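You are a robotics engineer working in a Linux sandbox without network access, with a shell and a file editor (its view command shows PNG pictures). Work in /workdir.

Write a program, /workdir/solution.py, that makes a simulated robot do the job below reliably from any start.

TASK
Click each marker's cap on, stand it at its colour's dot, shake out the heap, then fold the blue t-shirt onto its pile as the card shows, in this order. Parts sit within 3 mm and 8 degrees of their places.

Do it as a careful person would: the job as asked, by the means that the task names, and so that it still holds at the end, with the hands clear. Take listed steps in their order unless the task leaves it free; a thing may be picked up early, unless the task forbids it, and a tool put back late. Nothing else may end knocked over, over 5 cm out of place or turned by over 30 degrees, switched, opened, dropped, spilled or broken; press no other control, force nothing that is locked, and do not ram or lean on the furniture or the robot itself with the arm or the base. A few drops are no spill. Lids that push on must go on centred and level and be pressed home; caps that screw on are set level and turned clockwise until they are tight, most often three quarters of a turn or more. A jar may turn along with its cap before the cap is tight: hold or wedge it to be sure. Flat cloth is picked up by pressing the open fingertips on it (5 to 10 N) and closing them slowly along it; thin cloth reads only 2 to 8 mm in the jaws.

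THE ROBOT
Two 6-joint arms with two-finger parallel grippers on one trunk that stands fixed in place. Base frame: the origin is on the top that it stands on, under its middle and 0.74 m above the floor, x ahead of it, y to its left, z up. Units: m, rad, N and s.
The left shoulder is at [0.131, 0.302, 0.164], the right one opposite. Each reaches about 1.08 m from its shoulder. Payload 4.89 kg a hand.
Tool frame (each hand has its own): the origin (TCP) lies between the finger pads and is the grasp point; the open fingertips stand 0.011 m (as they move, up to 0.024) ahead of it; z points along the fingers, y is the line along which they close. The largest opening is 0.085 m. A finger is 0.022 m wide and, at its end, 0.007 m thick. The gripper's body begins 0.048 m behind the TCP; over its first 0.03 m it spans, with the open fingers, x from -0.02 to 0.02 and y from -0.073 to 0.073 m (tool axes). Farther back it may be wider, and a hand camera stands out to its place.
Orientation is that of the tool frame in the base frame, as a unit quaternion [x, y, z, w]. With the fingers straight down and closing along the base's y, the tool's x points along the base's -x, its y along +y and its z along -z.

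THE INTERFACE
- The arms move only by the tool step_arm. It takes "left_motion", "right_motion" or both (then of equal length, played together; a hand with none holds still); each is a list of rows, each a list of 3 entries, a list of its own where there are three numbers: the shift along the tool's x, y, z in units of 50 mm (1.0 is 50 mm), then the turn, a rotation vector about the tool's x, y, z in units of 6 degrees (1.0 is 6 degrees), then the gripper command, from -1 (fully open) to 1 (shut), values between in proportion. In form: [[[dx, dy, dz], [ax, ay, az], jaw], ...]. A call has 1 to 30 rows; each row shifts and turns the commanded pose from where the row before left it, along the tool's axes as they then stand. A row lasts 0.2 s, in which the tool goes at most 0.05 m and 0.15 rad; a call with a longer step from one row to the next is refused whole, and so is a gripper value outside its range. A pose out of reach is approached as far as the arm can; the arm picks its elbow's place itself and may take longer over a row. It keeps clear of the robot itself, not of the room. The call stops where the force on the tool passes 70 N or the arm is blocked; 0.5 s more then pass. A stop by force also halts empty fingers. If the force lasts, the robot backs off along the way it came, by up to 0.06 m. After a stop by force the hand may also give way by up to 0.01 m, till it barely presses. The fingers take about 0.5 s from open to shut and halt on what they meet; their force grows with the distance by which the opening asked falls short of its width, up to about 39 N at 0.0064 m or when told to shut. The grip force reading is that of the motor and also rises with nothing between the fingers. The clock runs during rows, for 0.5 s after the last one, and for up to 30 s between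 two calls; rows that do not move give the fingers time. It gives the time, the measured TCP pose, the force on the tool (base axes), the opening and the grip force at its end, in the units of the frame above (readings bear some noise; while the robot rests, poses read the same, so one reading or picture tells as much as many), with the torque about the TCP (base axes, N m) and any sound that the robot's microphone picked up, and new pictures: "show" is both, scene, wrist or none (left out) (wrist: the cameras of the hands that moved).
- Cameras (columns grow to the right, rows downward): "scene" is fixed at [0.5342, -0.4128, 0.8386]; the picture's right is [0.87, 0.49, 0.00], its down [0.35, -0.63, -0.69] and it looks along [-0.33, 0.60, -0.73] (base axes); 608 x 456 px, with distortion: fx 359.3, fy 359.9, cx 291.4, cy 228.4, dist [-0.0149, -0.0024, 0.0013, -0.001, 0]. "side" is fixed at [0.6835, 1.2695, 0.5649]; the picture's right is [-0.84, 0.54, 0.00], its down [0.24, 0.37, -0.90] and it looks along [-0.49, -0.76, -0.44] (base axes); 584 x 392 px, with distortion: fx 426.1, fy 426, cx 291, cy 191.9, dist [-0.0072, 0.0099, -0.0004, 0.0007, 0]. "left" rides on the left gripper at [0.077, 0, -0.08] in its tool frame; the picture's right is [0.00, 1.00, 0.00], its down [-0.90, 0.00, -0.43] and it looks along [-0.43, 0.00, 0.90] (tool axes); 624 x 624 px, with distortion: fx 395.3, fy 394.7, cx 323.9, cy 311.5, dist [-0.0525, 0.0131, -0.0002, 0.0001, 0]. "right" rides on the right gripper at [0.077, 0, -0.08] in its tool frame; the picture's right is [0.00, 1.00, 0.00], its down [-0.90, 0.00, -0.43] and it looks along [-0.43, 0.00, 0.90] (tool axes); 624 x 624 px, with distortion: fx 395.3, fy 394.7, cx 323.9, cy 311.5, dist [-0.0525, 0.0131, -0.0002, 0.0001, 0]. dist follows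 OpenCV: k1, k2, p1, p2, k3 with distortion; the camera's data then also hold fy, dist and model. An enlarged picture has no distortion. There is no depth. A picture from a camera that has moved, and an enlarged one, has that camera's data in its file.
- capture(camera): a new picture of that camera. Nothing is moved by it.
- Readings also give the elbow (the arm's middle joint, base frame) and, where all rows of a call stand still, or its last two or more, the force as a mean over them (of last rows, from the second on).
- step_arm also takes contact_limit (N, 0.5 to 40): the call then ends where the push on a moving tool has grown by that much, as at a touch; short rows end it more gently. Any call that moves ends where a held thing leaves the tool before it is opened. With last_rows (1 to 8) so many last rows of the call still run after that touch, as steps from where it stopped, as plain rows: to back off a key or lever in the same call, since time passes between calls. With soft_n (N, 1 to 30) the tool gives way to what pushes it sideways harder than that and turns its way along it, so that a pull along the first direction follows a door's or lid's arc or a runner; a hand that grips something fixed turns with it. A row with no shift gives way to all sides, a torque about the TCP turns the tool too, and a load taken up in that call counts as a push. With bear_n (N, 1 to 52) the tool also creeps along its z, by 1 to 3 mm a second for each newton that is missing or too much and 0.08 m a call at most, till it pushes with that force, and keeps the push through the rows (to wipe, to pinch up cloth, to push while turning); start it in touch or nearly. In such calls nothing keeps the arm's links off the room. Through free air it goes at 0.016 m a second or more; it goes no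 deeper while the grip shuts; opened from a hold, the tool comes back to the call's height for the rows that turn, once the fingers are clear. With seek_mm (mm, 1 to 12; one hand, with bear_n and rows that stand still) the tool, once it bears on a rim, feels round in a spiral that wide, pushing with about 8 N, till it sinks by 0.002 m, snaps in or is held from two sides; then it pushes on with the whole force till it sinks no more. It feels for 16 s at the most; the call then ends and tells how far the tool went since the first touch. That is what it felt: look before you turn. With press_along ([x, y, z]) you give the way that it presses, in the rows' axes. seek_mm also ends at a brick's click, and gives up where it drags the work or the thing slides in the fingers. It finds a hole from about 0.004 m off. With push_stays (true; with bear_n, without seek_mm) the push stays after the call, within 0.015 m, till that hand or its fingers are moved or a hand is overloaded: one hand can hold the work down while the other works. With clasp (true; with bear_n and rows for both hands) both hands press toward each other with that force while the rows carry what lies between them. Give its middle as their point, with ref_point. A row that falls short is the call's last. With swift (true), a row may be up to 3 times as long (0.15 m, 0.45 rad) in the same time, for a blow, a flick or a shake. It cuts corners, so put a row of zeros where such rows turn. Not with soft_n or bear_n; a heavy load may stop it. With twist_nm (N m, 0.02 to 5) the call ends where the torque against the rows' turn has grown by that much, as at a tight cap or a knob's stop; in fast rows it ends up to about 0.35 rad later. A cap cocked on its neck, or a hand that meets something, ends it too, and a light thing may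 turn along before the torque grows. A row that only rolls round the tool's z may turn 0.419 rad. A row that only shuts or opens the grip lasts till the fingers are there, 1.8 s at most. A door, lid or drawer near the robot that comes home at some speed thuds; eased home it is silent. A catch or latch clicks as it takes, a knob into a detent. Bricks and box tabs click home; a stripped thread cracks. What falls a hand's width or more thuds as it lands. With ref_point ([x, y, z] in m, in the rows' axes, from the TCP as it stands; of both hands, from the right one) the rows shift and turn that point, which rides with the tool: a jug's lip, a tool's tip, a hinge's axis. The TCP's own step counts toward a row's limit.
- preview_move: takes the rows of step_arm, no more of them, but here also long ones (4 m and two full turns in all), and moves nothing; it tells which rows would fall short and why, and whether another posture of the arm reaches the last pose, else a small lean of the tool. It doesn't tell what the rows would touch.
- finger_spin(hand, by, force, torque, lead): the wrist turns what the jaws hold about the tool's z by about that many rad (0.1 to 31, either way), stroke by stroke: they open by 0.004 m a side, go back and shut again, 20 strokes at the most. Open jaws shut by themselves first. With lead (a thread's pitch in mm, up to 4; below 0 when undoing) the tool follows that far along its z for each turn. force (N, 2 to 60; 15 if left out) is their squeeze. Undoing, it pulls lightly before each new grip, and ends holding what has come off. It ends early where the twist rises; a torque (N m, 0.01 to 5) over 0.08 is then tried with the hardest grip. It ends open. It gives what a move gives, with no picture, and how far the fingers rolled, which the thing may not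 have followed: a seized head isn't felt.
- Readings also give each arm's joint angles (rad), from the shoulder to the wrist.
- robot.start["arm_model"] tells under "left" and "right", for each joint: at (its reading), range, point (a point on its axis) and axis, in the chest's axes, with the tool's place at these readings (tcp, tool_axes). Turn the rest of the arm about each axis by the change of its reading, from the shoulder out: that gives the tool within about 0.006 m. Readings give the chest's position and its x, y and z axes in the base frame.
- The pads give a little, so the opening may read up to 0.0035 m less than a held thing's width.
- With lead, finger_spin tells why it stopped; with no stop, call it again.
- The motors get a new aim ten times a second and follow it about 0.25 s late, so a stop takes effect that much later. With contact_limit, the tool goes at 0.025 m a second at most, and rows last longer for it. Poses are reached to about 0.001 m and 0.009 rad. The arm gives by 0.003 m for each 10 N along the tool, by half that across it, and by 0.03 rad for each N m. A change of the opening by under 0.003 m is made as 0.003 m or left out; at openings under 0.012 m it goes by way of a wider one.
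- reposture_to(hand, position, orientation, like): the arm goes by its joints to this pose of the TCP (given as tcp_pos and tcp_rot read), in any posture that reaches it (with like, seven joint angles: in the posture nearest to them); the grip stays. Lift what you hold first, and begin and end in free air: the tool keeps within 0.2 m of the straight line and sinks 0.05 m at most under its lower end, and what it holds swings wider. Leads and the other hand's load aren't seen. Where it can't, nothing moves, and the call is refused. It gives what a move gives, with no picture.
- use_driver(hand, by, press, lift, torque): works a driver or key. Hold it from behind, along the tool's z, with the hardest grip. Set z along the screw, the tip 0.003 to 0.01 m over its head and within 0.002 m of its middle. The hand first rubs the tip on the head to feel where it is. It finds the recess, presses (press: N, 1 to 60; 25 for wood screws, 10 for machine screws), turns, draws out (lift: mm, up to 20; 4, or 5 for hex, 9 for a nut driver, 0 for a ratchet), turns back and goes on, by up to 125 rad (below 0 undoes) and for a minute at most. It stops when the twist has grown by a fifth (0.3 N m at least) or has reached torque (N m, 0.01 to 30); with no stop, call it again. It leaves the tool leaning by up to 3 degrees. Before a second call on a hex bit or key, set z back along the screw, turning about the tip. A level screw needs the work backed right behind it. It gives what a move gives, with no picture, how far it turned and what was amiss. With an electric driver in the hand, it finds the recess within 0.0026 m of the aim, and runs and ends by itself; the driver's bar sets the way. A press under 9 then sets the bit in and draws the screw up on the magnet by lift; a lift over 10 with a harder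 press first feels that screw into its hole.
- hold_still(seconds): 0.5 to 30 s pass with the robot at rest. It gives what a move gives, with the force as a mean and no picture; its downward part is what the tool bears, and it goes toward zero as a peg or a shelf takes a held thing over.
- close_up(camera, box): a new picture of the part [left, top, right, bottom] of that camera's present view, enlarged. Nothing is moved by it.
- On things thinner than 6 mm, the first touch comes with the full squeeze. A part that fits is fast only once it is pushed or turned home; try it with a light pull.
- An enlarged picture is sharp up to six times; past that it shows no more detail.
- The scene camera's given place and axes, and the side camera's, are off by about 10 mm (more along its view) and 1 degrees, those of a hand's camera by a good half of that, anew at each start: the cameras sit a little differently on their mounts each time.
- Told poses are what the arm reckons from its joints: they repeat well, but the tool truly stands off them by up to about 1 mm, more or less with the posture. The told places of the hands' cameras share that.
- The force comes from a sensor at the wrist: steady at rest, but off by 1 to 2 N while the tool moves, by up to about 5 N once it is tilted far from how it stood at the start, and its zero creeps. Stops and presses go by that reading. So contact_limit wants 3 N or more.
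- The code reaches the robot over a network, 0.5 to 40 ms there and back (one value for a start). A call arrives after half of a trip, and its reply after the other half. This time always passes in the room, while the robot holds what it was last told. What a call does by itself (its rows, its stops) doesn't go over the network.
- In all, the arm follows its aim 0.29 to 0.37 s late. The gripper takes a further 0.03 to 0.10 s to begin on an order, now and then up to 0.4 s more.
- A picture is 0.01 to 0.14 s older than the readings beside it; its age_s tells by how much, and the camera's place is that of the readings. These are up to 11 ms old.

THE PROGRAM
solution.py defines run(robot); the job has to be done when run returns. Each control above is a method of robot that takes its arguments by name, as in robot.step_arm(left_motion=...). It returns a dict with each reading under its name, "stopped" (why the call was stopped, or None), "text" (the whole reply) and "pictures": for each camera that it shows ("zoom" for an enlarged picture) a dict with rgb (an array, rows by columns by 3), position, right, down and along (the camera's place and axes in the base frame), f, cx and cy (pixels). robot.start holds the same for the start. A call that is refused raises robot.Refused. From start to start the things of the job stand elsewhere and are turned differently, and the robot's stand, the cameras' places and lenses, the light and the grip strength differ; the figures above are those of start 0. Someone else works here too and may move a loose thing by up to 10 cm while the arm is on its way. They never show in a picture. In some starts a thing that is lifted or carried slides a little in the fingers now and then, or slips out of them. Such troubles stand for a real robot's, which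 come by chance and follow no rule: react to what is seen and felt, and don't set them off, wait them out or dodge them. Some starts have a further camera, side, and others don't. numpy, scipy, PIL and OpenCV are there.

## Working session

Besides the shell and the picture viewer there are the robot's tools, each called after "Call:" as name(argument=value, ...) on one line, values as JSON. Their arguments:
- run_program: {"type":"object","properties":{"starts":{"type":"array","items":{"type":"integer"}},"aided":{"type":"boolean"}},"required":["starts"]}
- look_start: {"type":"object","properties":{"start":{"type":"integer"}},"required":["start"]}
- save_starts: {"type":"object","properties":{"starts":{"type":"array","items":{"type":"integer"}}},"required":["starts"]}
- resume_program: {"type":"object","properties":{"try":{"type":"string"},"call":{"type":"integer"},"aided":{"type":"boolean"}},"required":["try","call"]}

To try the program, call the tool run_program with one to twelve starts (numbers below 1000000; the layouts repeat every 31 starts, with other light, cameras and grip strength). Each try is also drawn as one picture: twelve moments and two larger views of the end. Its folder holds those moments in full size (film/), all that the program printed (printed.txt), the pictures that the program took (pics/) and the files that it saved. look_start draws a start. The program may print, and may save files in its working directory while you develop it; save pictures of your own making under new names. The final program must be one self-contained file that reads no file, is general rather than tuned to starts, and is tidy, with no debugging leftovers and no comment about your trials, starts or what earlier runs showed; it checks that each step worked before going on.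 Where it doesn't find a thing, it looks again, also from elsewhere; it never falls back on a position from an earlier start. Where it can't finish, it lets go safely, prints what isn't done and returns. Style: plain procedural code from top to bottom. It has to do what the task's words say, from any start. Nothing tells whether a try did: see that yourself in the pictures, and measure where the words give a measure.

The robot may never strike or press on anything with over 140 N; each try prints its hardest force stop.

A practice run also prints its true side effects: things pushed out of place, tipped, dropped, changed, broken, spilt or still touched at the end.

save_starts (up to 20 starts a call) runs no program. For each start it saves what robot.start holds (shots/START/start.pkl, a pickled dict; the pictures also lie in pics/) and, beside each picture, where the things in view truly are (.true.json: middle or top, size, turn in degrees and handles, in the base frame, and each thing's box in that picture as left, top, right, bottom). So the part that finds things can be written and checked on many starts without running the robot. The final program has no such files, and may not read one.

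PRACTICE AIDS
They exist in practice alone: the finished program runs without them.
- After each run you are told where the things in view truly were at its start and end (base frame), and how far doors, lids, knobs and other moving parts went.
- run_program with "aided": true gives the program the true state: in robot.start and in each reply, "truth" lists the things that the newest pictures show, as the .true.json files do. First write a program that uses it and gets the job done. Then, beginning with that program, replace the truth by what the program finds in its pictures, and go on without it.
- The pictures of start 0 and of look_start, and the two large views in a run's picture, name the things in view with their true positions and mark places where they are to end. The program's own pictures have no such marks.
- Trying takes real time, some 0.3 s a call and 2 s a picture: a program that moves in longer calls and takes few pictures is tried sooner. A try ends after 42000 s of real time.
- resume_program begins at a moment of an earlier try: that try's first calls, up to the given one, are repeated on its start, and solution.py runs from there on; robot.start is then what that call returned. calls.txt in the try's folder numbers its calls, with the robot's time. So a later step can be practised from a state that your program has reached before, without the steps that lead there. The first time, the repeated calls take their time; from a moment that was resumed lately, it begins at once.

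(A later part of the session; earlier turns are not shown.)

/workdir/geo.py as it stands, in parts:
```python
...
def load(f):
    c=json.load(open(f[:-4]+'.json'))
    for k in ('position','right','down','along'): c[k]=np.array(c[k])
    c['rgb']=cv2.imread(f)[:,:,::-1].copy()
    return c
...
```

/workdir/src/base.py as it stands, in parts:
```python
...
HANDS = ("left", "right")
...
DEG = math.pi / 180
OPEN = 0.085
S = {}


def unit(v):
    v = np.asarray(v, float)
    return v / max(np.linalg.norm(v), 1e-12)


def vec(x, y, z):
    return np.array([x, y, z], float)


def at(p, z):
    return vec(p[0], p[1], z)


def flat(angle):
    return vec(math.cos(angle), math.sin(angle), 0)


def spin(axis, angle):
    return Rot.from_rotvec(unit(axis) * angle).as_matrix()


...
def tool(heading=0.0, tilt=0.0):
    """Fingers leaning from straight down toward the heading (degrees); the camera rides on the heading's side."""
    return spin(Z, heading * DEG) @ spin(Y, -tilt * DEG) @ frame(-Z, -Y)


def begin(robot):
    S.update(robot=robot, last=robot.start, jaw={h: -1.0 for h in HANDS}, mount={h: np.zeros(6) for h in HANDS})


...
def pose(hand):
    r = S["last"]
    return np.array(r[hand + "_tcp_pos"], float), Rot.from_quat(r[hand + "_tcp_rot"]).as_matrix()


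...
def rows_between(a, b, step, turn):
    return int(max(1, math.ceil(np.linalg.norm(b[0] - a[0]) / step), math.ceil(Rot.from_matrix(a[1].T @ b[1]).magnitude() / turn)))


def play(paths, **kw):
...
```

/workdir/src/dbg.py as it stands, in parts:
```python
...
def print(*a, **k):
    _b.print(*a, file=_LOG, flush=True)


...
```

```bash
cd /workdir; cat src/x5.py; cat mk.sh; cat fake.py dry.py; cat geo.py tools.py
```

```text
CELL = 0.002
_n = [0]


def blue_shape(v, corner, size, z):
    im, uv = from_above(v, corner, size, z, CELL)
    L = np.log(cv2.GaussianBlur(im, (0, 0), 0.8).astype(float) + 8)
    m = (L[..., 2] - L[..., 1] > 0.12) & (L[..., 2] - L[..., 0] > 0.3) & (im.max(2) > 20)
    m = ndimage.binary_opening(ndimage.binary_fill_holes(ndimage.binary_closing(m, iterations=2)), iterations=1)
    lab, n = ndimage.label(m)
    m = lab == 1 + np.argmax(np.bincount(lab.ravel())[1:])
    c = max(cv2.findContours(m.astype(np.uint8), cv2.RETR_EXTERNAL, cv2.CHAIN_APPROX_NONE)[0], key=len)[:, 0]
    out = im[:, :, ::-1].copy()
    cv2.polylines(out, [c], True, (0, 255, 255), 1)
    _n[0] += 1
    S["dbg"] = (out, corner, f"o{_n[0]}.png")
    return c[:, ::-1] * CELL + corner, np.argwhere(m) * CELL + corner


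def mark(points, truth=None):
    out, corner, name = S["dbg"]
    out = cv2.resize(out, None, fx=2, fy=2)
    px = lambda p: tuple(int(round(a)) for a in ((np.array(p[:2]) - corner) / CELL * 2)[::-1])
    for p in points:
        cv2.circle(out, px(p), 5, (0, 0, 255), 2)
    if truth:
        for k, p in enumerate(truth["own_corners"] + [truth["neck"]]):
            cv2.circle(out, px(p), 2, (255, 255, 255), -1)
            cv2.putText(out, ["H0", "H1", "S2", "S3", "N"][k], px(p), 0, 0.5, (255, 255, 255), 1)
    if _LOG:
        cv2.imwrite(name, out)


def look(hand):
    r = S["robot"].capture(camera=hand)
    t = [t for t in r.get("truth") or [] if t["name"] == "blue t-shirt"]
    if t:
        print("   truth", t[0]["own_corners"], t[0]["neck"], t[0]["lies_open"], t[0]["top_z"])
    return view(r["pictures"][hand]), t[0] if t else None


def tip_pose(point, R, width, height):
    """The tool's place at which the lowest edge of the fingertips stands this high over the point."""
    return np.array(point, float) + Z * (height + 0.011 * abs(R[2, 0])) - R[:, 2] * tip_ahead(width)


def pinch(spots, level, width, via=()):
    """spots: hand -> (xy, axes)"""
    go(*via, {h: (tip_pose(at(p, level), R, width, 0.07), R, width) for h, (p, R) in spots.items()},
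       {h: (tip_pose(at(p, level), R, width, 0.010), R, width) for h, (p, R) in spots.items()} | {"step": 0.025})
    say("over")
    steps = [width] * 3 + list(np.linspace(width, 0, V["close"] + 1)[1:])
    if V["bear"]:
        for h, (p, R) in spots.items():
            r = call("step_arm", **{h + "_motion": [[[0, 0, 0], [0, 0, 0], jaw_of(w)] for w in steps]}, bear_n=V["bear"], press_along=(R.T @ -Z).tolist())
            S["jaw"][h] = 1.0
            say("pinch " + h)
    else:
        play({h: [(tip_pose(at(p, level), R, w, -0.001), R, w) for w in steps[1:]] for h, (p, R) in spots.items()})
        say("pinch")


def release(hands, then):
    now = {h: pose(h) for h in hands}
    go({h: (p + Z * 0.006, R, 0.045) for h, (p, R) in now.items()} | {"rows": 2}, {h: (p + Z * 0.10, R) for h, (p, R) in now.items()}, *then)


def shake(hands, along, size, n):
    now = {h: pose(h) for h in hands}
    play({h: [(p + along * size, R), (p, R)] * n + [(p, R)] * 2 for h, (p, R) in now.items()}, swift=True)


def run(robot):
    global V
    begin(robot)
    V = VARIANTS[START % len(VARIANTS)]
    print(V)
    T = {t["name"]: t for t in robot.start["truth"]}
    dx, dy = S["shift"] = np.array(T["class board"]["centre"][:2]) - [0.285, -0.002]
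    edge = 0.52 + dx
    RL, RR = tool(90, 0), tool(90, 35)
    LOOK = (vec(0.52 + dx, 0.45 + dy / 2, 0.48), tool(180, 20), OPEN)
    REST = (vec(0.36, 0.0, 0.30), RR)
    go({"left": ([0.35, 0.75 + dy, 0.35], tool(170, 0)), "right": ([0.42, 0.0, 0.32], tool(135, 15))}, {"left": ([0.13, 0.95 + dy, 0.30], tool(180, 20)), "right": REST})
    v, t = look("left")
    c, body = blue_shape(v, np.array([-0.25, 0.8 + dy]), (0.5, 0.4), -0.035)
    mid = body.mean(0)
    p = c[np.argmax(np.linalg.norm(c - mid, axis=1))]
    out = unit(p - mid)
    p = p - out * 0.012
    mark([p], t)
    pinch({"left": (p, tool(180, 0))}, -0.04, 0.05)
    R = tool(180, 0)
    go({"left": (at(p, 0.35), R)}, {"left": ([0.25, 0.85 + dy, 0.58], tool(135, 0))}, {"left": ([0.36 + dx, 0.76 + dy, 0.62], tool(90, 15))}); say("hang")
    shake(["left"], -Z, 0.12, 3); say("shaken")
    shot("side")
    go({"left": ([0.36 + dx, 0.76 + dy, 0.50], tool(90, 10))}, {"left": ([0.36 + dx, 0.55 + dy, 0.20], RL)}, {"left": ([0.36 + dx, 0.27 + dy, 0.04], RL)}); say("laid")
    release(["left"], [{"left": LOOK}]); say("looking")
    for cycle in range(2):
        v, t = look("left")
        c, body = blue_shape(v, np.array([0.05, 0.215 + dy]), (0.56, 0.64), 0.004)
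        d = np.linalg.norm(c[:, None] - c[None], axis=2)
        a, b = sorted(c[list(np.unravel_index(d.argmax(), d.shape))], key=lambda p: p[1])
        a, b = (body[np.linalg.norm(body - e, axis=1) < 0.025].mean(0) for e in (a, b))
        mark([a, b], t)
        if not _LOG:
            a, b = np.array([0.36 - 0.16 * cycle, 0.27 + dy]), np.array([0.36 - 0.16 * cycle, 0.77 + dy])
        span = np.linalg.norm(a - b)
        print("span", span)
        pinch({"left": (b, RL), "right": (a, RR)}, 0.0, V["width"], via=[{"left": (at((b + LOOK[0][:2]) / 2 + [0.05, 0.05], 0.3), tool(120, 0))}])
        RH = tool(75, 50)
        y0 = 0.22 + dy / 2
        go({"left": (at(b, 0.15), RL), "right": (at(a, 0.15), RR)}, {"left": ([edge, y0 + span, 0.45], tool(80, 15)), "right": ([edge, y0, 0.45], RH)}); say("up")
        go(left=(pose("left")[0] + Y * 0.05, pose("left")[1]), right=(pose("right")[0] - Y * 0.05, RH), step=0.005, contact_limit=3); say("taut")
        span = np.linalg.norm(pose("left")[0] - pose("right")[0]) - 0.01
        print("taut", span)
        y0 = 0.505 + dy - span / 2
        both = lambda x, z, L=RL, R=RR: {"left": ([x, y0 + span, z], L), "right": ([x, y0, z], R)}
        go(both(edge + 0.02, 0.45, tool(80, 15), RH))
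        shake(HANDS, -Z, 0.10, 2); say("shaken")
        shot("side")
        if V["low"]:
            go(both(edge + 0.04, 0.10), both(0.30, 0.06), both(0.21, 0.03) | {"step": 0.03})
        else:
            go(both(edge + 0.02, 0.34), both(0.30, 0.10), both(0.21, 0.03) | {"step": 0.03})
        say("laid")
        release(HANDS, [{"left": ([0.35, 0.75 + dy, 0.3], tool(120, 0)), "right": REST}, {"left": LOOK}]); say("looking")
    v, t = look("left")
    blue_shape(v, np.array([0.05, 0.215 + dy]), (0.56, 0.64), 0.004)
    mark([], t)


VARIANTS = [dict(bear=7, close=3, width=0.05, low=1), dict(bear=0, close=3, width=0.05, low=0), dict(bear=7, close=1, width=0.04, low=0), dict(bear=0, close=1, width=0.04, low=1)]
#!/bin/bash
cd /workdir/src; cat "$@" > ../solution.py
import pickle, json, glob, numpy as np, math
from scipy.spatial.transform import Rotation as Rot
class Fake:
    """kinematic dry run"""
    class Refused(Exception): pass
    def __init__(s,n=0,G=None):
        s.start=pickle.load(open(f'shots/{n}/start.pkl','rb')); s.G=G
        T={}
        for f in glob.glob(f'shots/{n}/pics/*.true.json'):
            for t in json.load(open(f))['things']: T[t['name']+str(t['centre'])]=t
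        s.start['truth']=list(T.values())
        s.r=dict(s.start); s.n=0; s.hook=None
    def step_arm(s,left_motion=None,right_motion=None,swift=False,**kw):
        r=dict(s.r); s.n+=1; G=s.G
        M={h:m for h,m in (('left',left_motion),('right',right_motion)) if m}
        n=len(list(M.values())[0]); assert n<=30 and all(len(m)==n for m in M.values())
        P={h:np.array(r[h+'_tcp_pos'],float) for h in M}; R={h:Rot.from_quat(r[h+'_tcp_rot']).as_matrix() for h in M}
        Q={h:np.array(r[h+'_joint angles'],float) for h in ('left','right')}
        bad={h:[] for h in M}; big={h:0 for h in M}; worst={}
        for k in range(n):
            for h in M:
                d,a,j=M[h][k]; m=3 if swift else 1
                assert np.linalg.norm(d)<=1.0001*m,(d,)
                assert np.linalg.norm(a)*math.radians(6)<=0.1501*m or (abs(a[0])+abs(a[1])<1e-6 and abs(a[2])*math.radians(6)<0.419),(a,)
                P[h]=P[h]+R[h]@np.array(d)*0.05; R[h]=R[h]@Rot.from_rotvec(np.array(a)*math.radians(6)).as_matrix()
                q2=G['inverse'](h,P[h],R[h],Q[h])
                if q2 is None: bad[h].append(k)
                else: big[h]=max(big[h],np.abs(q2-Q[h]).max()); Q[h]=q2
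                r[h+'_gripper_width']=max(0.004,(1-j)/2*0.085)
            for h in M:
                for key,v in G['clearances'](h,Q[h],Q['left' if h=='right' else 'right']).items():
                    if v<worst.get((h,key),(0.01,))[0]: worst[(h,key)]=(round(v,3),k)
        for h in M:
            if bad[h] or big[h]>0.5: print(f'!! call {s.n} {h} unreachable rows {bad[h]} of {n} jointstep {big[h]:.2f} to',P[h].round(3),Q[h].round(2))
            r[h+'_tcp_pos']=P[h].round(4).tolist(); r[h+'_tcp_rot']=Rot.from_matrix(R[h]).as_quat().tolist(); r[h+'_joint angles']=Q[h].round(3).tolist()
        if worst: print(f'!! call {s.n} ({n} rows) close',worst,{h:P[h].round(2).tolist() for h in M})
        r['time']=round(r['time']+0.2*n+0.5,1); r['stopped']=None; s.r=r
        return r
    def hold_still(s,seconds):
        s.r=dict(s.r); s.r['time']+=seconds; return s.r
    def capture(s,camera):
        return dict(pictures={camera:s.start["pictures"]["side"]},truth=s.hook(s) if s.hook else s.start['truth'],stopped=None)
    def close_up(s,camera,box):
        return dict(pictures={'zoom':s.start['pictures'][camera]},stopped=None)
import sys, numpy as np
from fake import Fake
np.set_printoptions(precision=3,suppress=True,linewidth=200)
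G={}
exec(open('solution.py').read(),G)
f=Fake(int(sys.argv[1]) if len(sys.argv)>1 else 0,G)
def hook(s):
    h=max(('left','right'),key=lambda h:(s.r[h+'_gripper_width']<0.02,s.r[h+'_tcp_pos'][2]))
    p=np.array(s.r[h+'_tcp_pos'])
    hook.n+=1
    return [dict(name='blue t-shirt',own_corners=[(p-[0,0,0.28 if hook.n==1 else 0.6]).tolist()]*4,neck=p.tolist())]
hook.n=0

G['run'](f)
import json, numpy as np, cv2
def load(f):
    c=json.load(open(f[:-4]+'.json'))
    for k in ('position','right','down','along'): c[k]=np.array(c[k])
    c['rgb']=cv2.imread(f)[:,:,::-1].copy()
    return c
def KD(c):
    return np.array([[c['f'],0,c['cx']],[0,c.get('fy',c['f']),c['cy']],[0,0,1.]]),np.array(c.get('dist',np.zeros(5)),float)
def ray(c,uv):
    K,D=KD(c); n=cv2.undistortPoints(np.array(uv,float).reshape(-1,1,2),K,D).reshape(-1,2)
    return n[:,:1]*c['right']+n[:,1:]*c['down']+c['along']
def onz(c,uv,z):
    d=ray(c,uv); return c['position']+d*((z-c['position'][2])/d[:,2:])
def proj(c,P):
    K,D=KD(c); P=np.array(P,float).reshape(-1,3)-c['position']
    Q=P@np.array([c['right'],c['down'],c['along']]).T
    uv=cv2.projectPoints(Q,np.zeros(3),np.zeros(3),K,D)[0].reshape(-1,2)
    uv[(Q[:,2]<0.01)|(np.hypot(Q[:,0],Q[:,1])>1.6*Q[:,2])]=-1000
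    return uv
def ortho(c,x0,x1,y0,y1,z=0,res=0.002,grid=0.1):
    xs=np.arange(x0,x1,res); ys=np.arange(y0,y1,res)
    P=np.stack(np.meshgrid(xs,ys,[z],indexing='ij'),-1).reshape(-1,3)
    uv=proj(c,P).reshape(len(xs),len(ys),2).astype(np.float32)
    im=cv2.remap(c['rgb'],uv[...,0],uv[...,1],cv2.INTER_LINEAR)[:,:,::-1].copy()
    if grid:
        for x in np.arange(np.ceil(x0/grid),x1/grid)*grid:
            r=int(round((x-x0)/res)); im[min(r,len(xs)-1),::3]=255; cv2.putText(im,f'{x:.2f}',(0,r),0,0.35,(0,255,255),1)
        for y in np.arange(np.ceil(y0/grid),y1/grid)*grid:
            r=int(round((y-y0)/res)); im[::3,min(r,len(ys)-1)]=255; cv2.putText(im,f'{y:.2f}',(r,10),0,0.35,(0,255,255),1)
    return im
import cv2, numpy as np, sys
def sheet(files, out, cols=3, w=600):
    ims=[]
    for f in files:
        im=cv2.imread(f) if isinstance(f,str) else f
        if im is None: im=np.zeros((100,100,3),np.uint8)
        s=w/im.shape[1]
        im=cv2.resize(im,None,fx=s,fy=s,interpolation=cv2.INTER_AREA if s<1 else cv2.INTER_CUBIC)
        if isinstance(f,str): cv2.putText(im,f[-34:],(3,14),0,0.45,(0,255,255),1)
        ims.append(im)
    h=max(i.shape[0] for i in ims)
    rows=(len(ims)+cols-1)//cols
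    S=np.zeros((rows*h,cols*w,3),np.uint8)
    for k,im in enumerate(ims):
        r,c=divmod(k,cols); S[r*h:r*h+im.shape[0],c*w:c*w+im.shape[1]]=im[:,:w]
    cv2.imwrite(out,S)
if __name__=='__main__':
    sheet(sys.argv[4:],sys.argv[1],int(sys.argv[2]),int(sys.argv[3]))
```

View /workdir/start0/pics/000_scene.png

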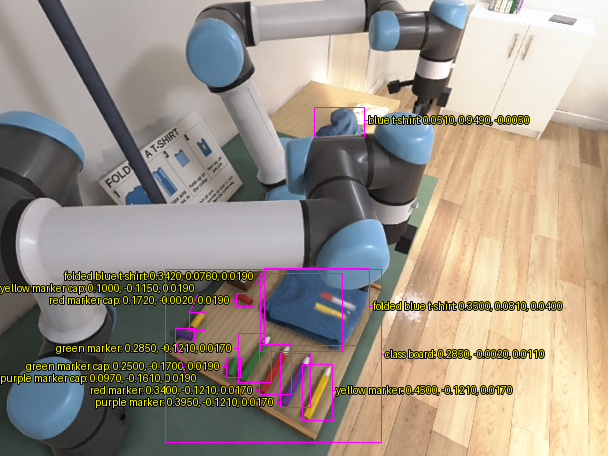

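View /workdir/start0/pics/000_side.png

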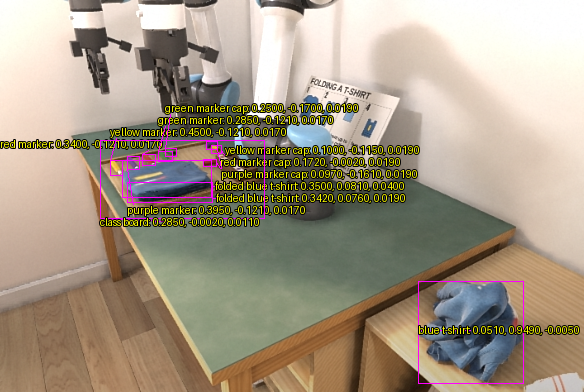

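```bash
cd /workdir; ls runs/007_start3 runs/007_start3/pics | head -80; cat shots/0/pics/000_scene.true.json | head -c 5000
```

```text
runs/007_start3:
calls.txt
film
film.png
log.txt
pics
printed.txt
solution.py

runs/007_start3/pics:
000_left.json
000_left.png
000_right.json
000_right.png
000_scene.json
000_scene.png
000_side.json
000_side.png
002_right.json
002_right.png
003_zoom.json
003_zoom.png
006_zoom.json
006_zoom.png
054_zoom.json
054_zoom.png
056_zoom.json
056_zoom.png
058_zoom.json
058_zoom.png
060_zoom.json
060_zoom.png
{"time_s": 0.0, "things": [{"name": "red marker", "centre": [0.34, -0.121, 0.017], "size": [0.016, 0.019, 0.132], "yaw": 105.0, "tilt": 90, "foot_top_z": [0.009, 0.025], "box": [259, 344, 291, 394]}, {"name": "yellow marker", "centre": [0.45, -0.121, 0.017], "size": [0.016, 0.019, 0.132], "yaw": 105.0, "tilt": 90, "foot_top_z": [0.009, 0.025], "box": [302, 364, 332, 420]}, {"name": "green marker", "centre": [0.285, -0.121, 0.017], "size": [0.016, 0.019, 0.132], "yaw": 105.0, "tilt": 90, "foot_top_z": [0.009, 0.025], "box": [238, 333, 271, 382]}, {"name": "purple marker", "centre": [0.395, -0.121, 0.017], "size": [0.016, 0.019, 0.132], "yaw": 105.0, "tilt": 90, "foot_top_z": [0.009, 0.025], "box": [280, 353, 310, 407]}, {"name": "red marker cap", "centre": [0.172, -0.002, 0.019], "size": [0.019, 0.019, 0.042], "yaw": 171.0, "tilt": 90, "foot_top_z": [0.009, 0.028], "box": [236, 293, 253, 306]}, {"name": "yellow marker cap", "centre": [0.1, -0.115, 0.019], "size": [0.019, 0.019, 0.042], "yaw": -92.0, "tilt": 90, "foot_top_z": [0.009, 0.028], "box": [189, 312, 205, 330]}, {"name": "green marker cap", "centre": [0.25, -0.17, 0.019], "size": [0.019, 0.019, 0.042], "yaw": -82.0, "tilt": 90, "foot_top_z": [0.009, 0.028], "box": [226, 357, 240, 377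]}, {"name": "purple marker cap", "centre": [0.097, -0.161, 0.019], "size": [0.019, 0.019, 0.042], "yaw": 22.0, "tilt": 90, "foot_top_z": [0.009, 0.028], "box": [175, 328, 194, 341]}, {"name": "blue t-shirt", "centre": [0.051, 0.949, -0.005], "corners": [[0.144, 0.902, -0.034], [0.132, 1.038, -0.033], [-0.025, 1.003, -0.03], [-0.037, 0.855, -0.036]], "top_z": 0.088, "own_corners": [[0.031, 0.87, -0.038], [0.028, 0.948, -0.039], [0.151, 0.946, -0.039], [-0.032, 0.903, -0.037]], "lies_open": 0.17, "neck": [0.12, 1.029, -0.038], "box": [314, 107, 364, 137]}, {"name": "folded blue t-shirt", "centre": [0.35, 0.081, 0.04], "size": [0.215, 0.244, 0.021], "yaw": 91.0, "tilt": 0, "foot_top_z": [0.03, 0.05], "box": [264, 268, 369, 345]}, {"name": "folded blue t-shirt", "centre": [0.342, 0.076, 0.019], "size": [0.215, 0.244, 0.021], "yaw": 89.0, "tilt": 0, "foot_top_z": [0.007, 0.031], "box": [260, 273, 342, 351]}, {"name": "class board", "centre": [0.285, -0.002, 0.011], "size": [0.43, 0.4, 0.021], "yaw": 90.0, "tilt": 0, "foot_top_z": [0.0, 0.021], "box": [165, 269, 381, 442]}]}
```

```bash
cd /workdir; ls runs/004_start5/pics runs/005_start3/pics | grep png; ls tmp | head -80; cat src/x1.py | head -60
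```

```text
000_left.png
000_right.png
000_scene.png
000_side.png
003_right.png
006_right.png
008_right.png
009_zoom.png
011_left.png
014_left.png
015_zoom.png
000_left.png
000_right.png
000_scene.png
000_side.png
008_side.png
014_side.png
015_scene.png
016_left.png
018_right.png
a.png
b.png

def run(robot):
    import os
    print(os.getcwd(), os.listdir('.'))
    note(robot.start)
    r = go(robot, "right", [0.40, -0.15, 0.35], down(0))
    print(r["text"])
    r = go(robot, "right", [0.30, -0.12, 0.35], frame([-0.43, 0, -0.9], [0, 1, 0]))
    robot.capture(camera="right")
    r = go(robot, "right", [0.27, 0.10, 0.2], frame([-0.43, 0, -0.9], [0, 1, 0]))
    robot.capture(camera="right")
    r = go(robot, "right", [0.27, 0.12, 0.25], frame([-0.9, 0, -0.43], [0, 1, 0]))
    robot.capture(camera="right")
    r = robot.close_up(camera="right", box=[150, 150, 450, 450])
    print(r["text"], {k: v for k, v in r["pictures"]["zoom"].items() if k != "rgb"}, r["pictures"]["zoom"]["rgb"].shape)
    r = go(robot, "left", [0.35, 0.55, 0.55], frame([-0.43, 0, -0.9], [0, 1, 0]))
    robot.capture(camera="left")
    r = go(robot, "left", [0.15, 0.9, 0.40], frame([-0.43, 0, -0.9], [0, 1, 0]))
    robot.capture(camera="left")
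    r = robot.close_up(camera="side", box=[50, 70, 270, 230])
```

```bash
cd /workdir; python3 tools.py tmp/a.png 2 624 runs/004_start5/pics/003_right.png runs/004_start5/pics/006_right.png runs/004_start5/pics/009_zoom.png runs/004_start5/pics/014_left.png
```

```text
(no output)
```

View /workdir/tmp/a.png

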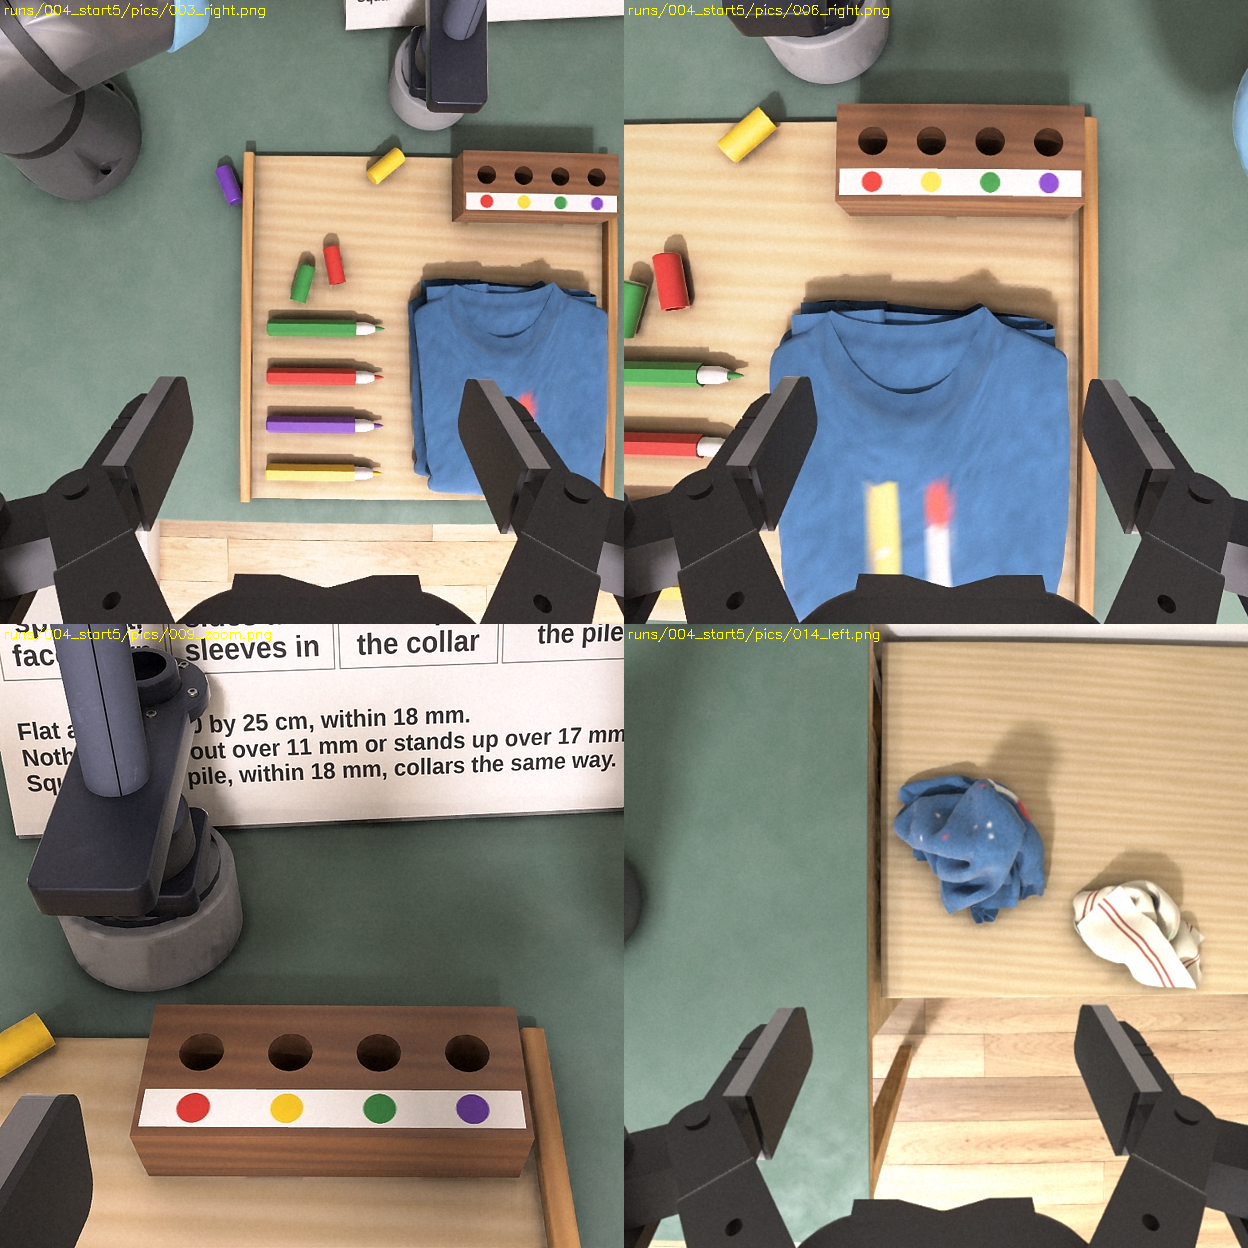

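```bash
cd /workdir; python3 tools.py tmp/a.png 6 300 $(for i in $(seq 0 29); do echo shots/$i/pics/000_right.png; done)
```

```text
(no output)
```

View /workdir/tmp/a.png

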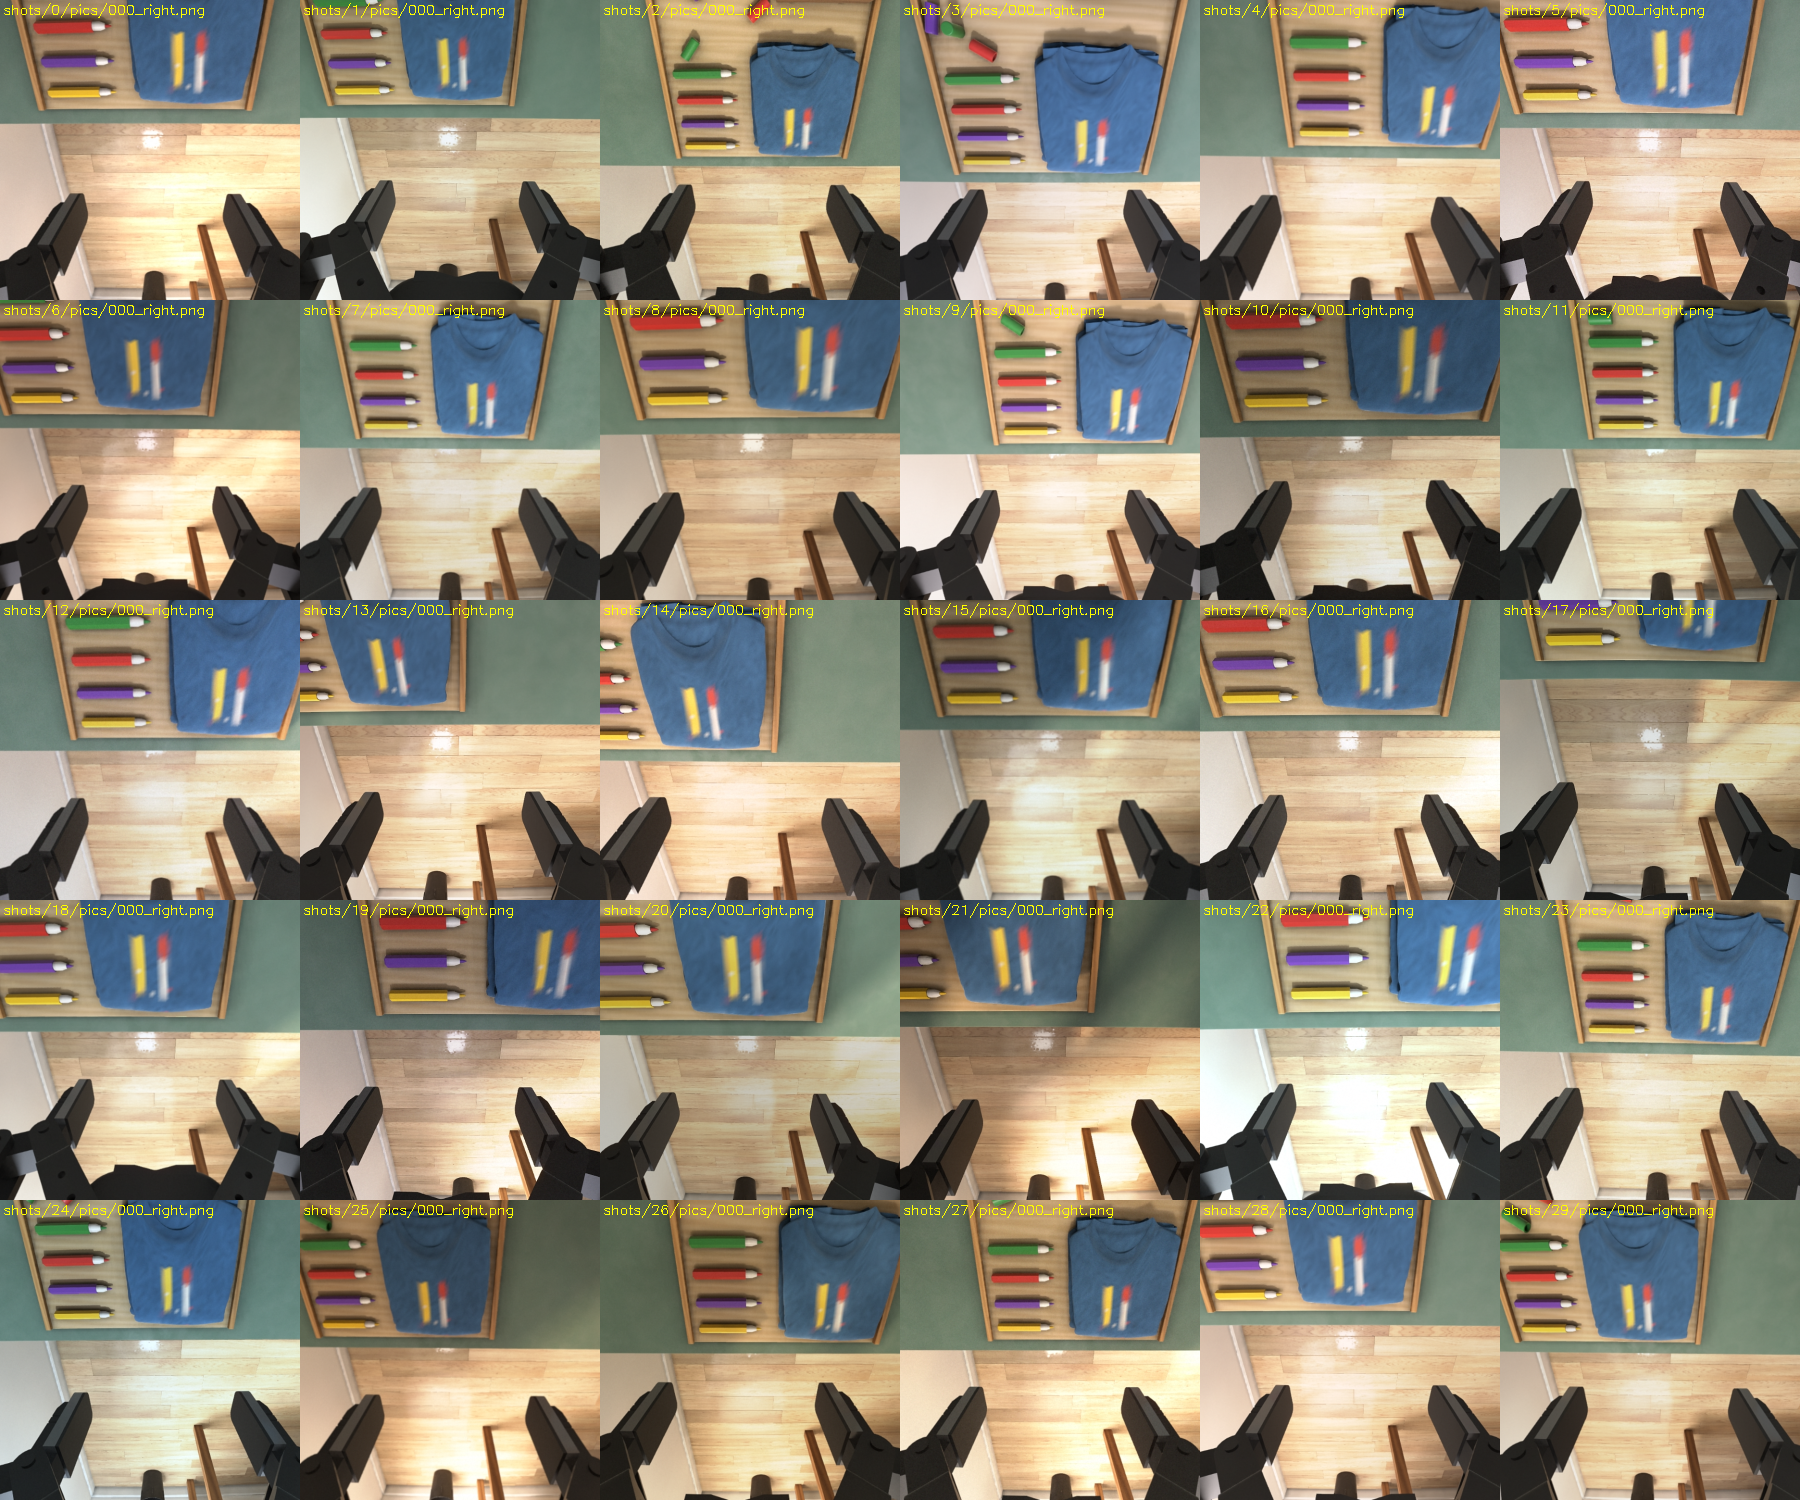

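```bash
cd /workdir; cat > t3.py <<'EOF'
import pickle, numpy as np, math, json, glob
np.set_printoptions(precision=4,suppress=True,linewidth=200)
G={}
exec(open('src/base.py').read()+open('src/kin.py').read(),G)
class R: pass
r=R(); r.start=pickle.load(open('shots/0/start.pkl','rb')); G['begin'](r)
for h in ('right','left'):
    for q in ([0,0,0,1.57,1.57,1.5708,0],[0.3,0,0,1.5708,1.5708,1.5708,0],[0,0,0,1.5708,1.8708,1.5708,0],[0,0,0,1.5708,1.5708,1.8708,0],[0,0,0,1.5708,1.5708,1.5708,0.3]):
        tip,Rm,P,A=G['forward'](h,np.array(q,float))
        print(h,q,tip,'x',Rm[:,0],'z',Rm[:,2])
        if q[3]==1.57: print(P)
fs=[]
for i in range(31):
    s=pickle.load(open(f'shots/{i}/start.pkl','rb'))
    p=s['pictures']
    fs.append([p[h]['f'] for h in ('left','right')]+list(p['right']['rgb'].shape[:2])+[p['right']['cx'],p['right']['cy']]+list(s['left_tcp_pos'])+list(s['right_tcp_pos']))
print(np.array(fs).round(2))
EOF
python3 t3.py
```

```text
right [0, 0, 0, 1.57, 1.57, 1.5708, 0] [ 0.5521 -0.286   0.3472] x [-1.     -0.0001 -0.0002] z [ 0.0002 -0.     -1.    ]
[[ 0.0601 -0.4201  0.1638]
 [ 0.0601 -0.2821  0.1638]
 [ 0.0601 -0.2821  0.1638]
 [ 0.0601 -0.4131  0.5888]
 [ 0.4521 -0.4131  0.5892]
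 [ 0.4521 -0.2861  0.5892]
 [ 0.552  -0.2861  0.4892]]
right [0.3, 0, 0, 1.5708, 1.5708, 1.5708, 0] [ 0.4905 -0.1466  0.3469] x [-0.9553 -0.2956 -0.0002] z [ 0.0002  0.     -1.    ]
right [0, 0, 0, 1.5708, 1.8708, 1.5708, 0] [ 0.6192 -0.286   0.3873] x [-0.9553 -0.     -0.2957] z [ 0.2957 -0.     -0.9553]
right [0, 0, 0, 1.5708, 1.5708, 1.8708, 0] [ 0.5521 -0.3576  0.3577] x [-1.     -0.0001 -0.0002] z [ 0.0002 -0.2955 -0.9553]
right [0, 0, 0, 1.5708, 1.5708, 1.5708, 0.3] [ 0.5521 -0.2861  0.3469] x [-0.9554  0.2955 -0.0002] z [ 0.0002 -0.     -1.    ]
left [0, 0, 0, 1.57, 1.57, 1.5708, 0] [0.5521 0.286  0.3471] x [-1.     -0.0001 -0.    ] z [ 0.      0.0001 -1.    ]
[[0.0601 0.4199 0.1638]
 [0.0601 0.2819 0.1638]
 [0.0601 0.2819 0.1638]
 [0.0602 0.4129 0.5889]
 [0.4521 0.4129 0.5891]
 [0.4522 0.2859 0.5891]
 [0.5521 0.2859 0.4891]]
left [0.3, 0, 0, 1.5708, 1.5708, 1.5708, 0] [0.4905 0.1465 0.3468] x [-0.9554  0.2955 -0.    ] z [ 0.0001  0.0001 -1.    ]
left [0, 0, 0, 1.5708, 1.8708, 1.5708, 0] [0.6192 0.286  0.3871] x [-0.9553 -0.0001 -0.2955] z [ 0.2955  0.0001 -0.9553]
left [0, 0, 0, 1.5708, 1.5708, 1.8708, 0] [0.5521 0.3575 0.3576] x [-1.     -0.0001 -0.    ] z [ 0.      0.2956 -0.9553]
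left [0, 0, 0, 1.5708, 1.5708, 1.5708, 0.3] [0.5521 0.286  0.3468] x [-0.9553 -0.2956 -0.0001] z [ 0.      0.0001 -1.    ]
[[395.3  395.3  624.   624.   323.9  311.5    0.43   0.49   0.35   0.47   0.02   0.31]
 [395.3  395.3  624.   624.   323.9  311.5    0.44   0.61   0.36   0.47   0.08   0.36]
 [395.3  395.3  624.   624.   323.9  311.5    0.49   0.62   0.33   0.39   0.04   0.35]
 [395.3  395.3  624.   624.   323.9  311.5    0.34   0.51   0.35   0.38   0.06   0.29]
 [395.3  395.3  624.   624.   323.9  311.5    0.47   0.52   0.36   0.39   0.03   0.32]
 [395.3  395.3  624.   624.   323.9  311.5    0.44   0.53   0.35   0.47   0.05   0.28]
 [395.3  395.3  624.   624.   323.9  311.5    0.44   0.59   0.35   0.47   0.09   0.3 ]
 [395.3  395.3  624.   624.   323.9  311.5    0.34   0.5    0.35   0.39   0.02   0.36]
 [395.3  395.3  624.   624.   323.9  311.5    0.52   0.6    0.36   0.47   0.09   0.26]
 [395.3  395.3  624.   624.   323.9  311.5    0.34   0.49   0.31   0.39   0.04   0.35]
 [395.3  395.3  624.   624.   323.9  311.5    0.4    0.58   0.32   0.47   0.09   0.24]
 [395.3  395.3  624.   624.   323.9  311.5    0.46   0.56   0.31   0.39   0.04   0.36]
 [395.3  395.3  624.   624.   323.9  311.5    0.38   0.46   0.26   0.47   0.     0.29]
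 [395.3  395.3  624.   624.   323.9  311.5    0.46   0.56   0.27   0.46   0.09   0.33]
 [395.3  395.3  624.   624.   323.9  311.5    0.42   0.51   0.28   0.38   0.06   0.3 ]
 [395.3  395.3  624.   624.   323.9  311.5    0.48   0.54   0.29   0.47   0.01   0.3 ]
 [395.3  395.3  624.   624.   323.9  311.5    0.44   0.51   0.26   0.47   0.04   0.27]
 [395.3  395.3  624.   624.   323.9  311.5    0.43   0.66   0.33   0.56   0.     0.32]
 [395.3  395.3  624.   624.   323.9  311.5    0.38   0.54   0.35   0.47   0.08   0.27]
 [395.3  395.3  624.   624.   323.9  311.5    0.44   0.5    0.36   0.47   0.02   0.27]
 [395.3  395.3  624.   624.   323.9  311.5    0.48   0.53   0.33   0.47   0.09   0.26]
 [395.3  395.3  624.   624.   323.9  311.5    0.37   0.48   0.3    0.47   0.04   0.3 ]
 [395.3  395.3  624.   624.   323.9  311.5    0.49   0.61   0.29   0.47   0.03   0.27]
 [395.3  395.3  624.   624.   323.9  311.5    0.49   0.63   0.31   0.38   0.06   0.33]
 [395.3  395.3  624.   624.   323.9  311.5    0.44   0.55   0.34   0.47   0.09   0.35]
 [395.3  395.3  624.   624.   323.9  311.5    0.44   0.5    0.34   0.39   0.02   0.36]
 [395.3  395.3  624.   624.   323.9  311.5    0.45   0.56   0.3    0.39   0.02   0.33]
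 [395.3  395.3  624.   624.   323.9  311.5    0.4    0.49   0.37   0.39   0.05   0.36]
 [395.3  395.3  624.   624.   323.9  311.5    0.37   0.51   0.29   0.47   0.09   0.32]
 [395.3  395.3  624.   624.   323.9  311.5    0.44   0.65   0.27   0.38   0.06   0.34]
 [395.3  395.3  624.   624.   323.9  311.5    0.4    0.51   0.32   0.39   0.04   0.3 ]]
```

```bash
cd /workdir; cp src/kin.py src/kin_old.py; cat > src/kin.py <<'EOF'


def arm(hand, p, R):
    """The arm's posture for this tool pose: its last joint's angle, its margin to the joint limits, and spheres that cover it."""
    mirror = vec(1, 1 if hand == "right" else -1, 1)
    x, z = R[:, 0] * mirror, R[:, 2] * mirror
    wrist = p * mirror - 0.242 * z
    to = wrist - ARM_BASE
    swing = math.atan2(to[1], to[0]) - math.asin(min(1.0, 0.134 / math.hypot(to[0], to[1])))
    out, side = flat(swing), flat(swing + math.pi / 2)
    link = unit(np.cross(z, side))
    knuckle = wrist - 0.1 * link
    far, high = (knuckle - ARM_BASE) @ out, knuckle[2] - ARM_BASE[2]
    bend = math.acos(np.clip((far ** 2 + high ** 2 - 0.425 ** 2 - 0.392 ** 2) / (2 * 0.425 * 0.392), -1, 1))
    lift = math.atan2(far, high) - math.atan2(0.392 * math.sin(bend), 0.425 + 0.392 * math.cos(bend))
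    pitch = lift + bend + math.atan2(link[2], link @ out)
    roll = math.atan2(x @ np.cross(link, z), -x @ link)
    margin = min(bend - 0.3, 2.8 - bend, lift + 1.6, pitch + 1.1, 4.7 - pitch, math.acos(abs(z @ side)) - 0.3, 3.0 - abs(roll))
    elbow = ARM_BASE + 0.425 * (math.sin(lift) * out + math.cos(lift) * Z)
    rods = [(ARM_BASE + 0.06 * side, ARM_BASE + 0.16 * side, 0.066, 3), (ARM_BASE + 0.138 * side, elbow + 0.138 * side, 0.055, 8),
            (elbow, elbow + 0.15 * side, 0.064, 4), (elbow, knuckle - 0.127 * side, 0.046, 9), (knuckle - 0.147 * side, knuckle, 0.046, 4),
            (knuckle - 0.02 * link, wrist, 0.046, 4), (wrist - 0.02 * z, wrist + 0.152 * z, 0.044, 6),
            (p * mirror + 0.05 * x - 0.10 * z, p * mirror + 0.08 * x - 0.09 * z, 0.028, 2)]
    middles = np.vstack([a + (b - a) * np.linspace(0, 1, n)[:, None] for a, b, _, n in rods]) * mirror
    return roll * mirror[1], margin, middles, np.repeat([r for _, _, r, _ in rods], [n for _, _, _, n in rods])


def gaps(hand, p, R, other=None):
    """How far the arm, with the tool at this pose, keeps from its limits, the walls, the table, the mast and the robot's other parts."""
    _, margin, c, r = arm(hand, p, R)
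    _, _, d, s = arm(OTHER[hand], *(other or pose(OTHER[hand]))[:2])
    low, high = S["table"]
    bases = np.hypot(np.hypot(c[20:, 0] - ARM_BASE[0], np.abs(c[20:, 1]) + ARM_BASE[1]), np.maximum(c[20:, 2] - 0.17, 0))
    return {"limits": margin / 2, "back wall": (c[:, 0] - r).min() - low[0], "side wall": (c[:, 1] - r).min() - low[1],
            "table": (c[:, 2] - r + 0.04 * (c[:, 1] > high[1] + r)).min(),
            "mast": (np.hypot(c[:, 0] + 0.01, c[:, 1]) - r - np.where(c[:, 2] - r < 0.12, 0.07, 0.03)).min(),
            "itself": (np.linalg.norm(c[24:, None] - c[None, :11], axis=2) - r[24:, None] - r[None, :11]).min(),
            "bases": (bases - r[20:] - 0.07).min(),
            "other arm": (np.linalg.norm(c[:, None] - d[None], axis=2) - r[:, None] - s[None]).min()}


def room(hand, p, R, other=None):
    return min(gaps(hand, p, R, other).values())


def sweep(hand, a, b, n):
    """n poses from a to b on a straight line; the tool rolls the way round that its last joint allows."""
    (p, R), (q, Q) = a[:2], b[:2]
    first, last = arm(hand, p, R)[0], arm(hand, q, Q)[0]
    lean = np.cross(R[:, 2], Q[:, 2])
    angle = math.atan2(np.linalg.norm(lean), R[:, 2] @ Q[:, 2])
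    poses = []
    for t in np.arange(1, n + 1) / n:
        place, axes = p + (q - p) * t, spin(lean, angle * t) @ R
        poses.append((place, axes @ spin(Z, first + (last - first) * t - arm(hand, place, axes)[0]), *b[2:]))
    return poses


def route(hand, stops):
    """Rows through the stops, short enough for the tool's speed."""
    path, now = [], pose(hand)
    for stop in stops:
        n = rows_between(now, stop, 0.048, 0.14)
        while True:
            leg = sweep(hand, now, stop, n)
            if all(rows_between(a, b, 0.049, 0.148) == 1 for a, b in zip([now] + leg, leg)) or n > 90:
                break
            n += max(1, n // 4)
        path, now = path + leg, stop
    return path


def travel(hand, p, R, *width, high=0.0):
    """Through free air to a pose: straight if there is room, else by the roomiest way round."""
    start, goal = pose(hand), (np.array(p, float), R, *width)
    first = [(at(start[0], high), start[1])] if start[0][2] < high - 0.002 else []
    last = [(at(p, high), R, *width), goal] if p[2] < high - 0.002 else [goal]
    sign = 1 if hand == "left" else -1
    z = max(high, start[0][2], p[2])
    detours = [[]] + [[(vec(x, y * sign, z + up), tool(180, 0))] for x, y, up in
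                      [(0.42, 0.2, 0), (0.45, 0.42, 0), (0.42, 0.0, 0), (0.38, 0.7, 0), (0.45, 0.25, 0.12)]]
    enough = min(0.015, room(hand, *start) - 0.003, room(hand, p, R) - 0.003)
    best = (-np.inf, None)
    for detour in detours:
        path = route(hand, first + detour + last)
        best = max(best, (min(room(hand, q, Q) for q, Q, *_ in path[::2]), path), key=lambda b: b[0])
        if best[0] >= enough:
            break
    if best[0] < enough - 0.015:
        raise Stuck(f"the {hand} arm finds no free way")
    return play({hand: best[1]})
EOF
python3 - <<'EOF'
import re
s=open('/workdir/src/base.py').read()
s=s.replace('''OPEN = 0.085
S = {}
''','''OTHER = {"left": "right", "right": "left"}
OPEN = 0.085
ARM_BASE = np.array([0.06, -0.42, 0.164])
CAMERA = np.array([0.077, 0.0, -0.08])
S = {}


class Stuck(Exception):
    pass
''').replace('''    return Rot.from_rotvec(unit(axis) * angle).as_matrix()''','''    return cv2.Rodrigues(unit(axis) * angle)[0]''').replace('''mount={h: np.zeros(6) for h in HANDS})''','''mount={h: np.zeros(6) for h in HANDS},
             table=np.array([[-0.28, -0.53], [0.52, 0.95]]))''')
open('/workdir/src/base.py','w').write(s)
EOF
cat > t3.py <<'EOF'
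import pickle, numpy as np, math, json, glob, time
np.set_printoptions(precision=4,suppress=True,linewidth=200)
G={};H={}
exec(open('src/base.py').read()+open('src/kin_old.py').read(),G)
exec(open('src/base.py').read()+open('src/kin.py').read(),H)
class R: pass
r=R(); r.start=pickle.load(open('shots/0/start.pkl','rb')); G['begin'](r); H['begin'](r)
for h in ('right','left'):
    for k in range(4):
        q=np.array([0.3,0.1,0,1.7,1.6,1.57,0])+np.random.randn(7)*[0.5,0.3,0,0.3,0.4,0.4,1.2]
        tip,Rm,P,A=G['forward'](h,q)
        roll,m,c,rr=H['arm'](h,tip,Rm)
        c0,r0=G['balls'](h,q)
        print(h,q[6],roll,m,np.abs(c-c0).max())
t=time.time()
for i in range(100): H['room']('left',tip,Rm)
print((time.time()-t)/100)
EOF
python3 t3.py
```

```text
right 1.8644539342722164 1.8641368574235138 0.5319563141038866 0.006124411255807871
right 0.06012817492872172 0.0599071763577747 0.9384697198611514 0.006743717888205991
right -2.01131271498353 -2.0116361863053767 0.9472775771317878 0.006863809471712723
right -1.1390241973972117 -1.1390920666952913 0.8639373068869136 0.006325802283137727
left 0.8099832252601255 -0.8101149707374053 0.9085038214407897 0.006922453919977534
left 0.8419149467776855 -0.8419225078598935 0.6167919414971401 0.005715472907661612
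left -0.3676907096203604 0.3675381378104311 0.5272066686787671 0.00699172816156457
left -0.45944023200017986 0.45947736946387074 0.6419266695183445 0.004976459136711575
0.00040352582931518554
```

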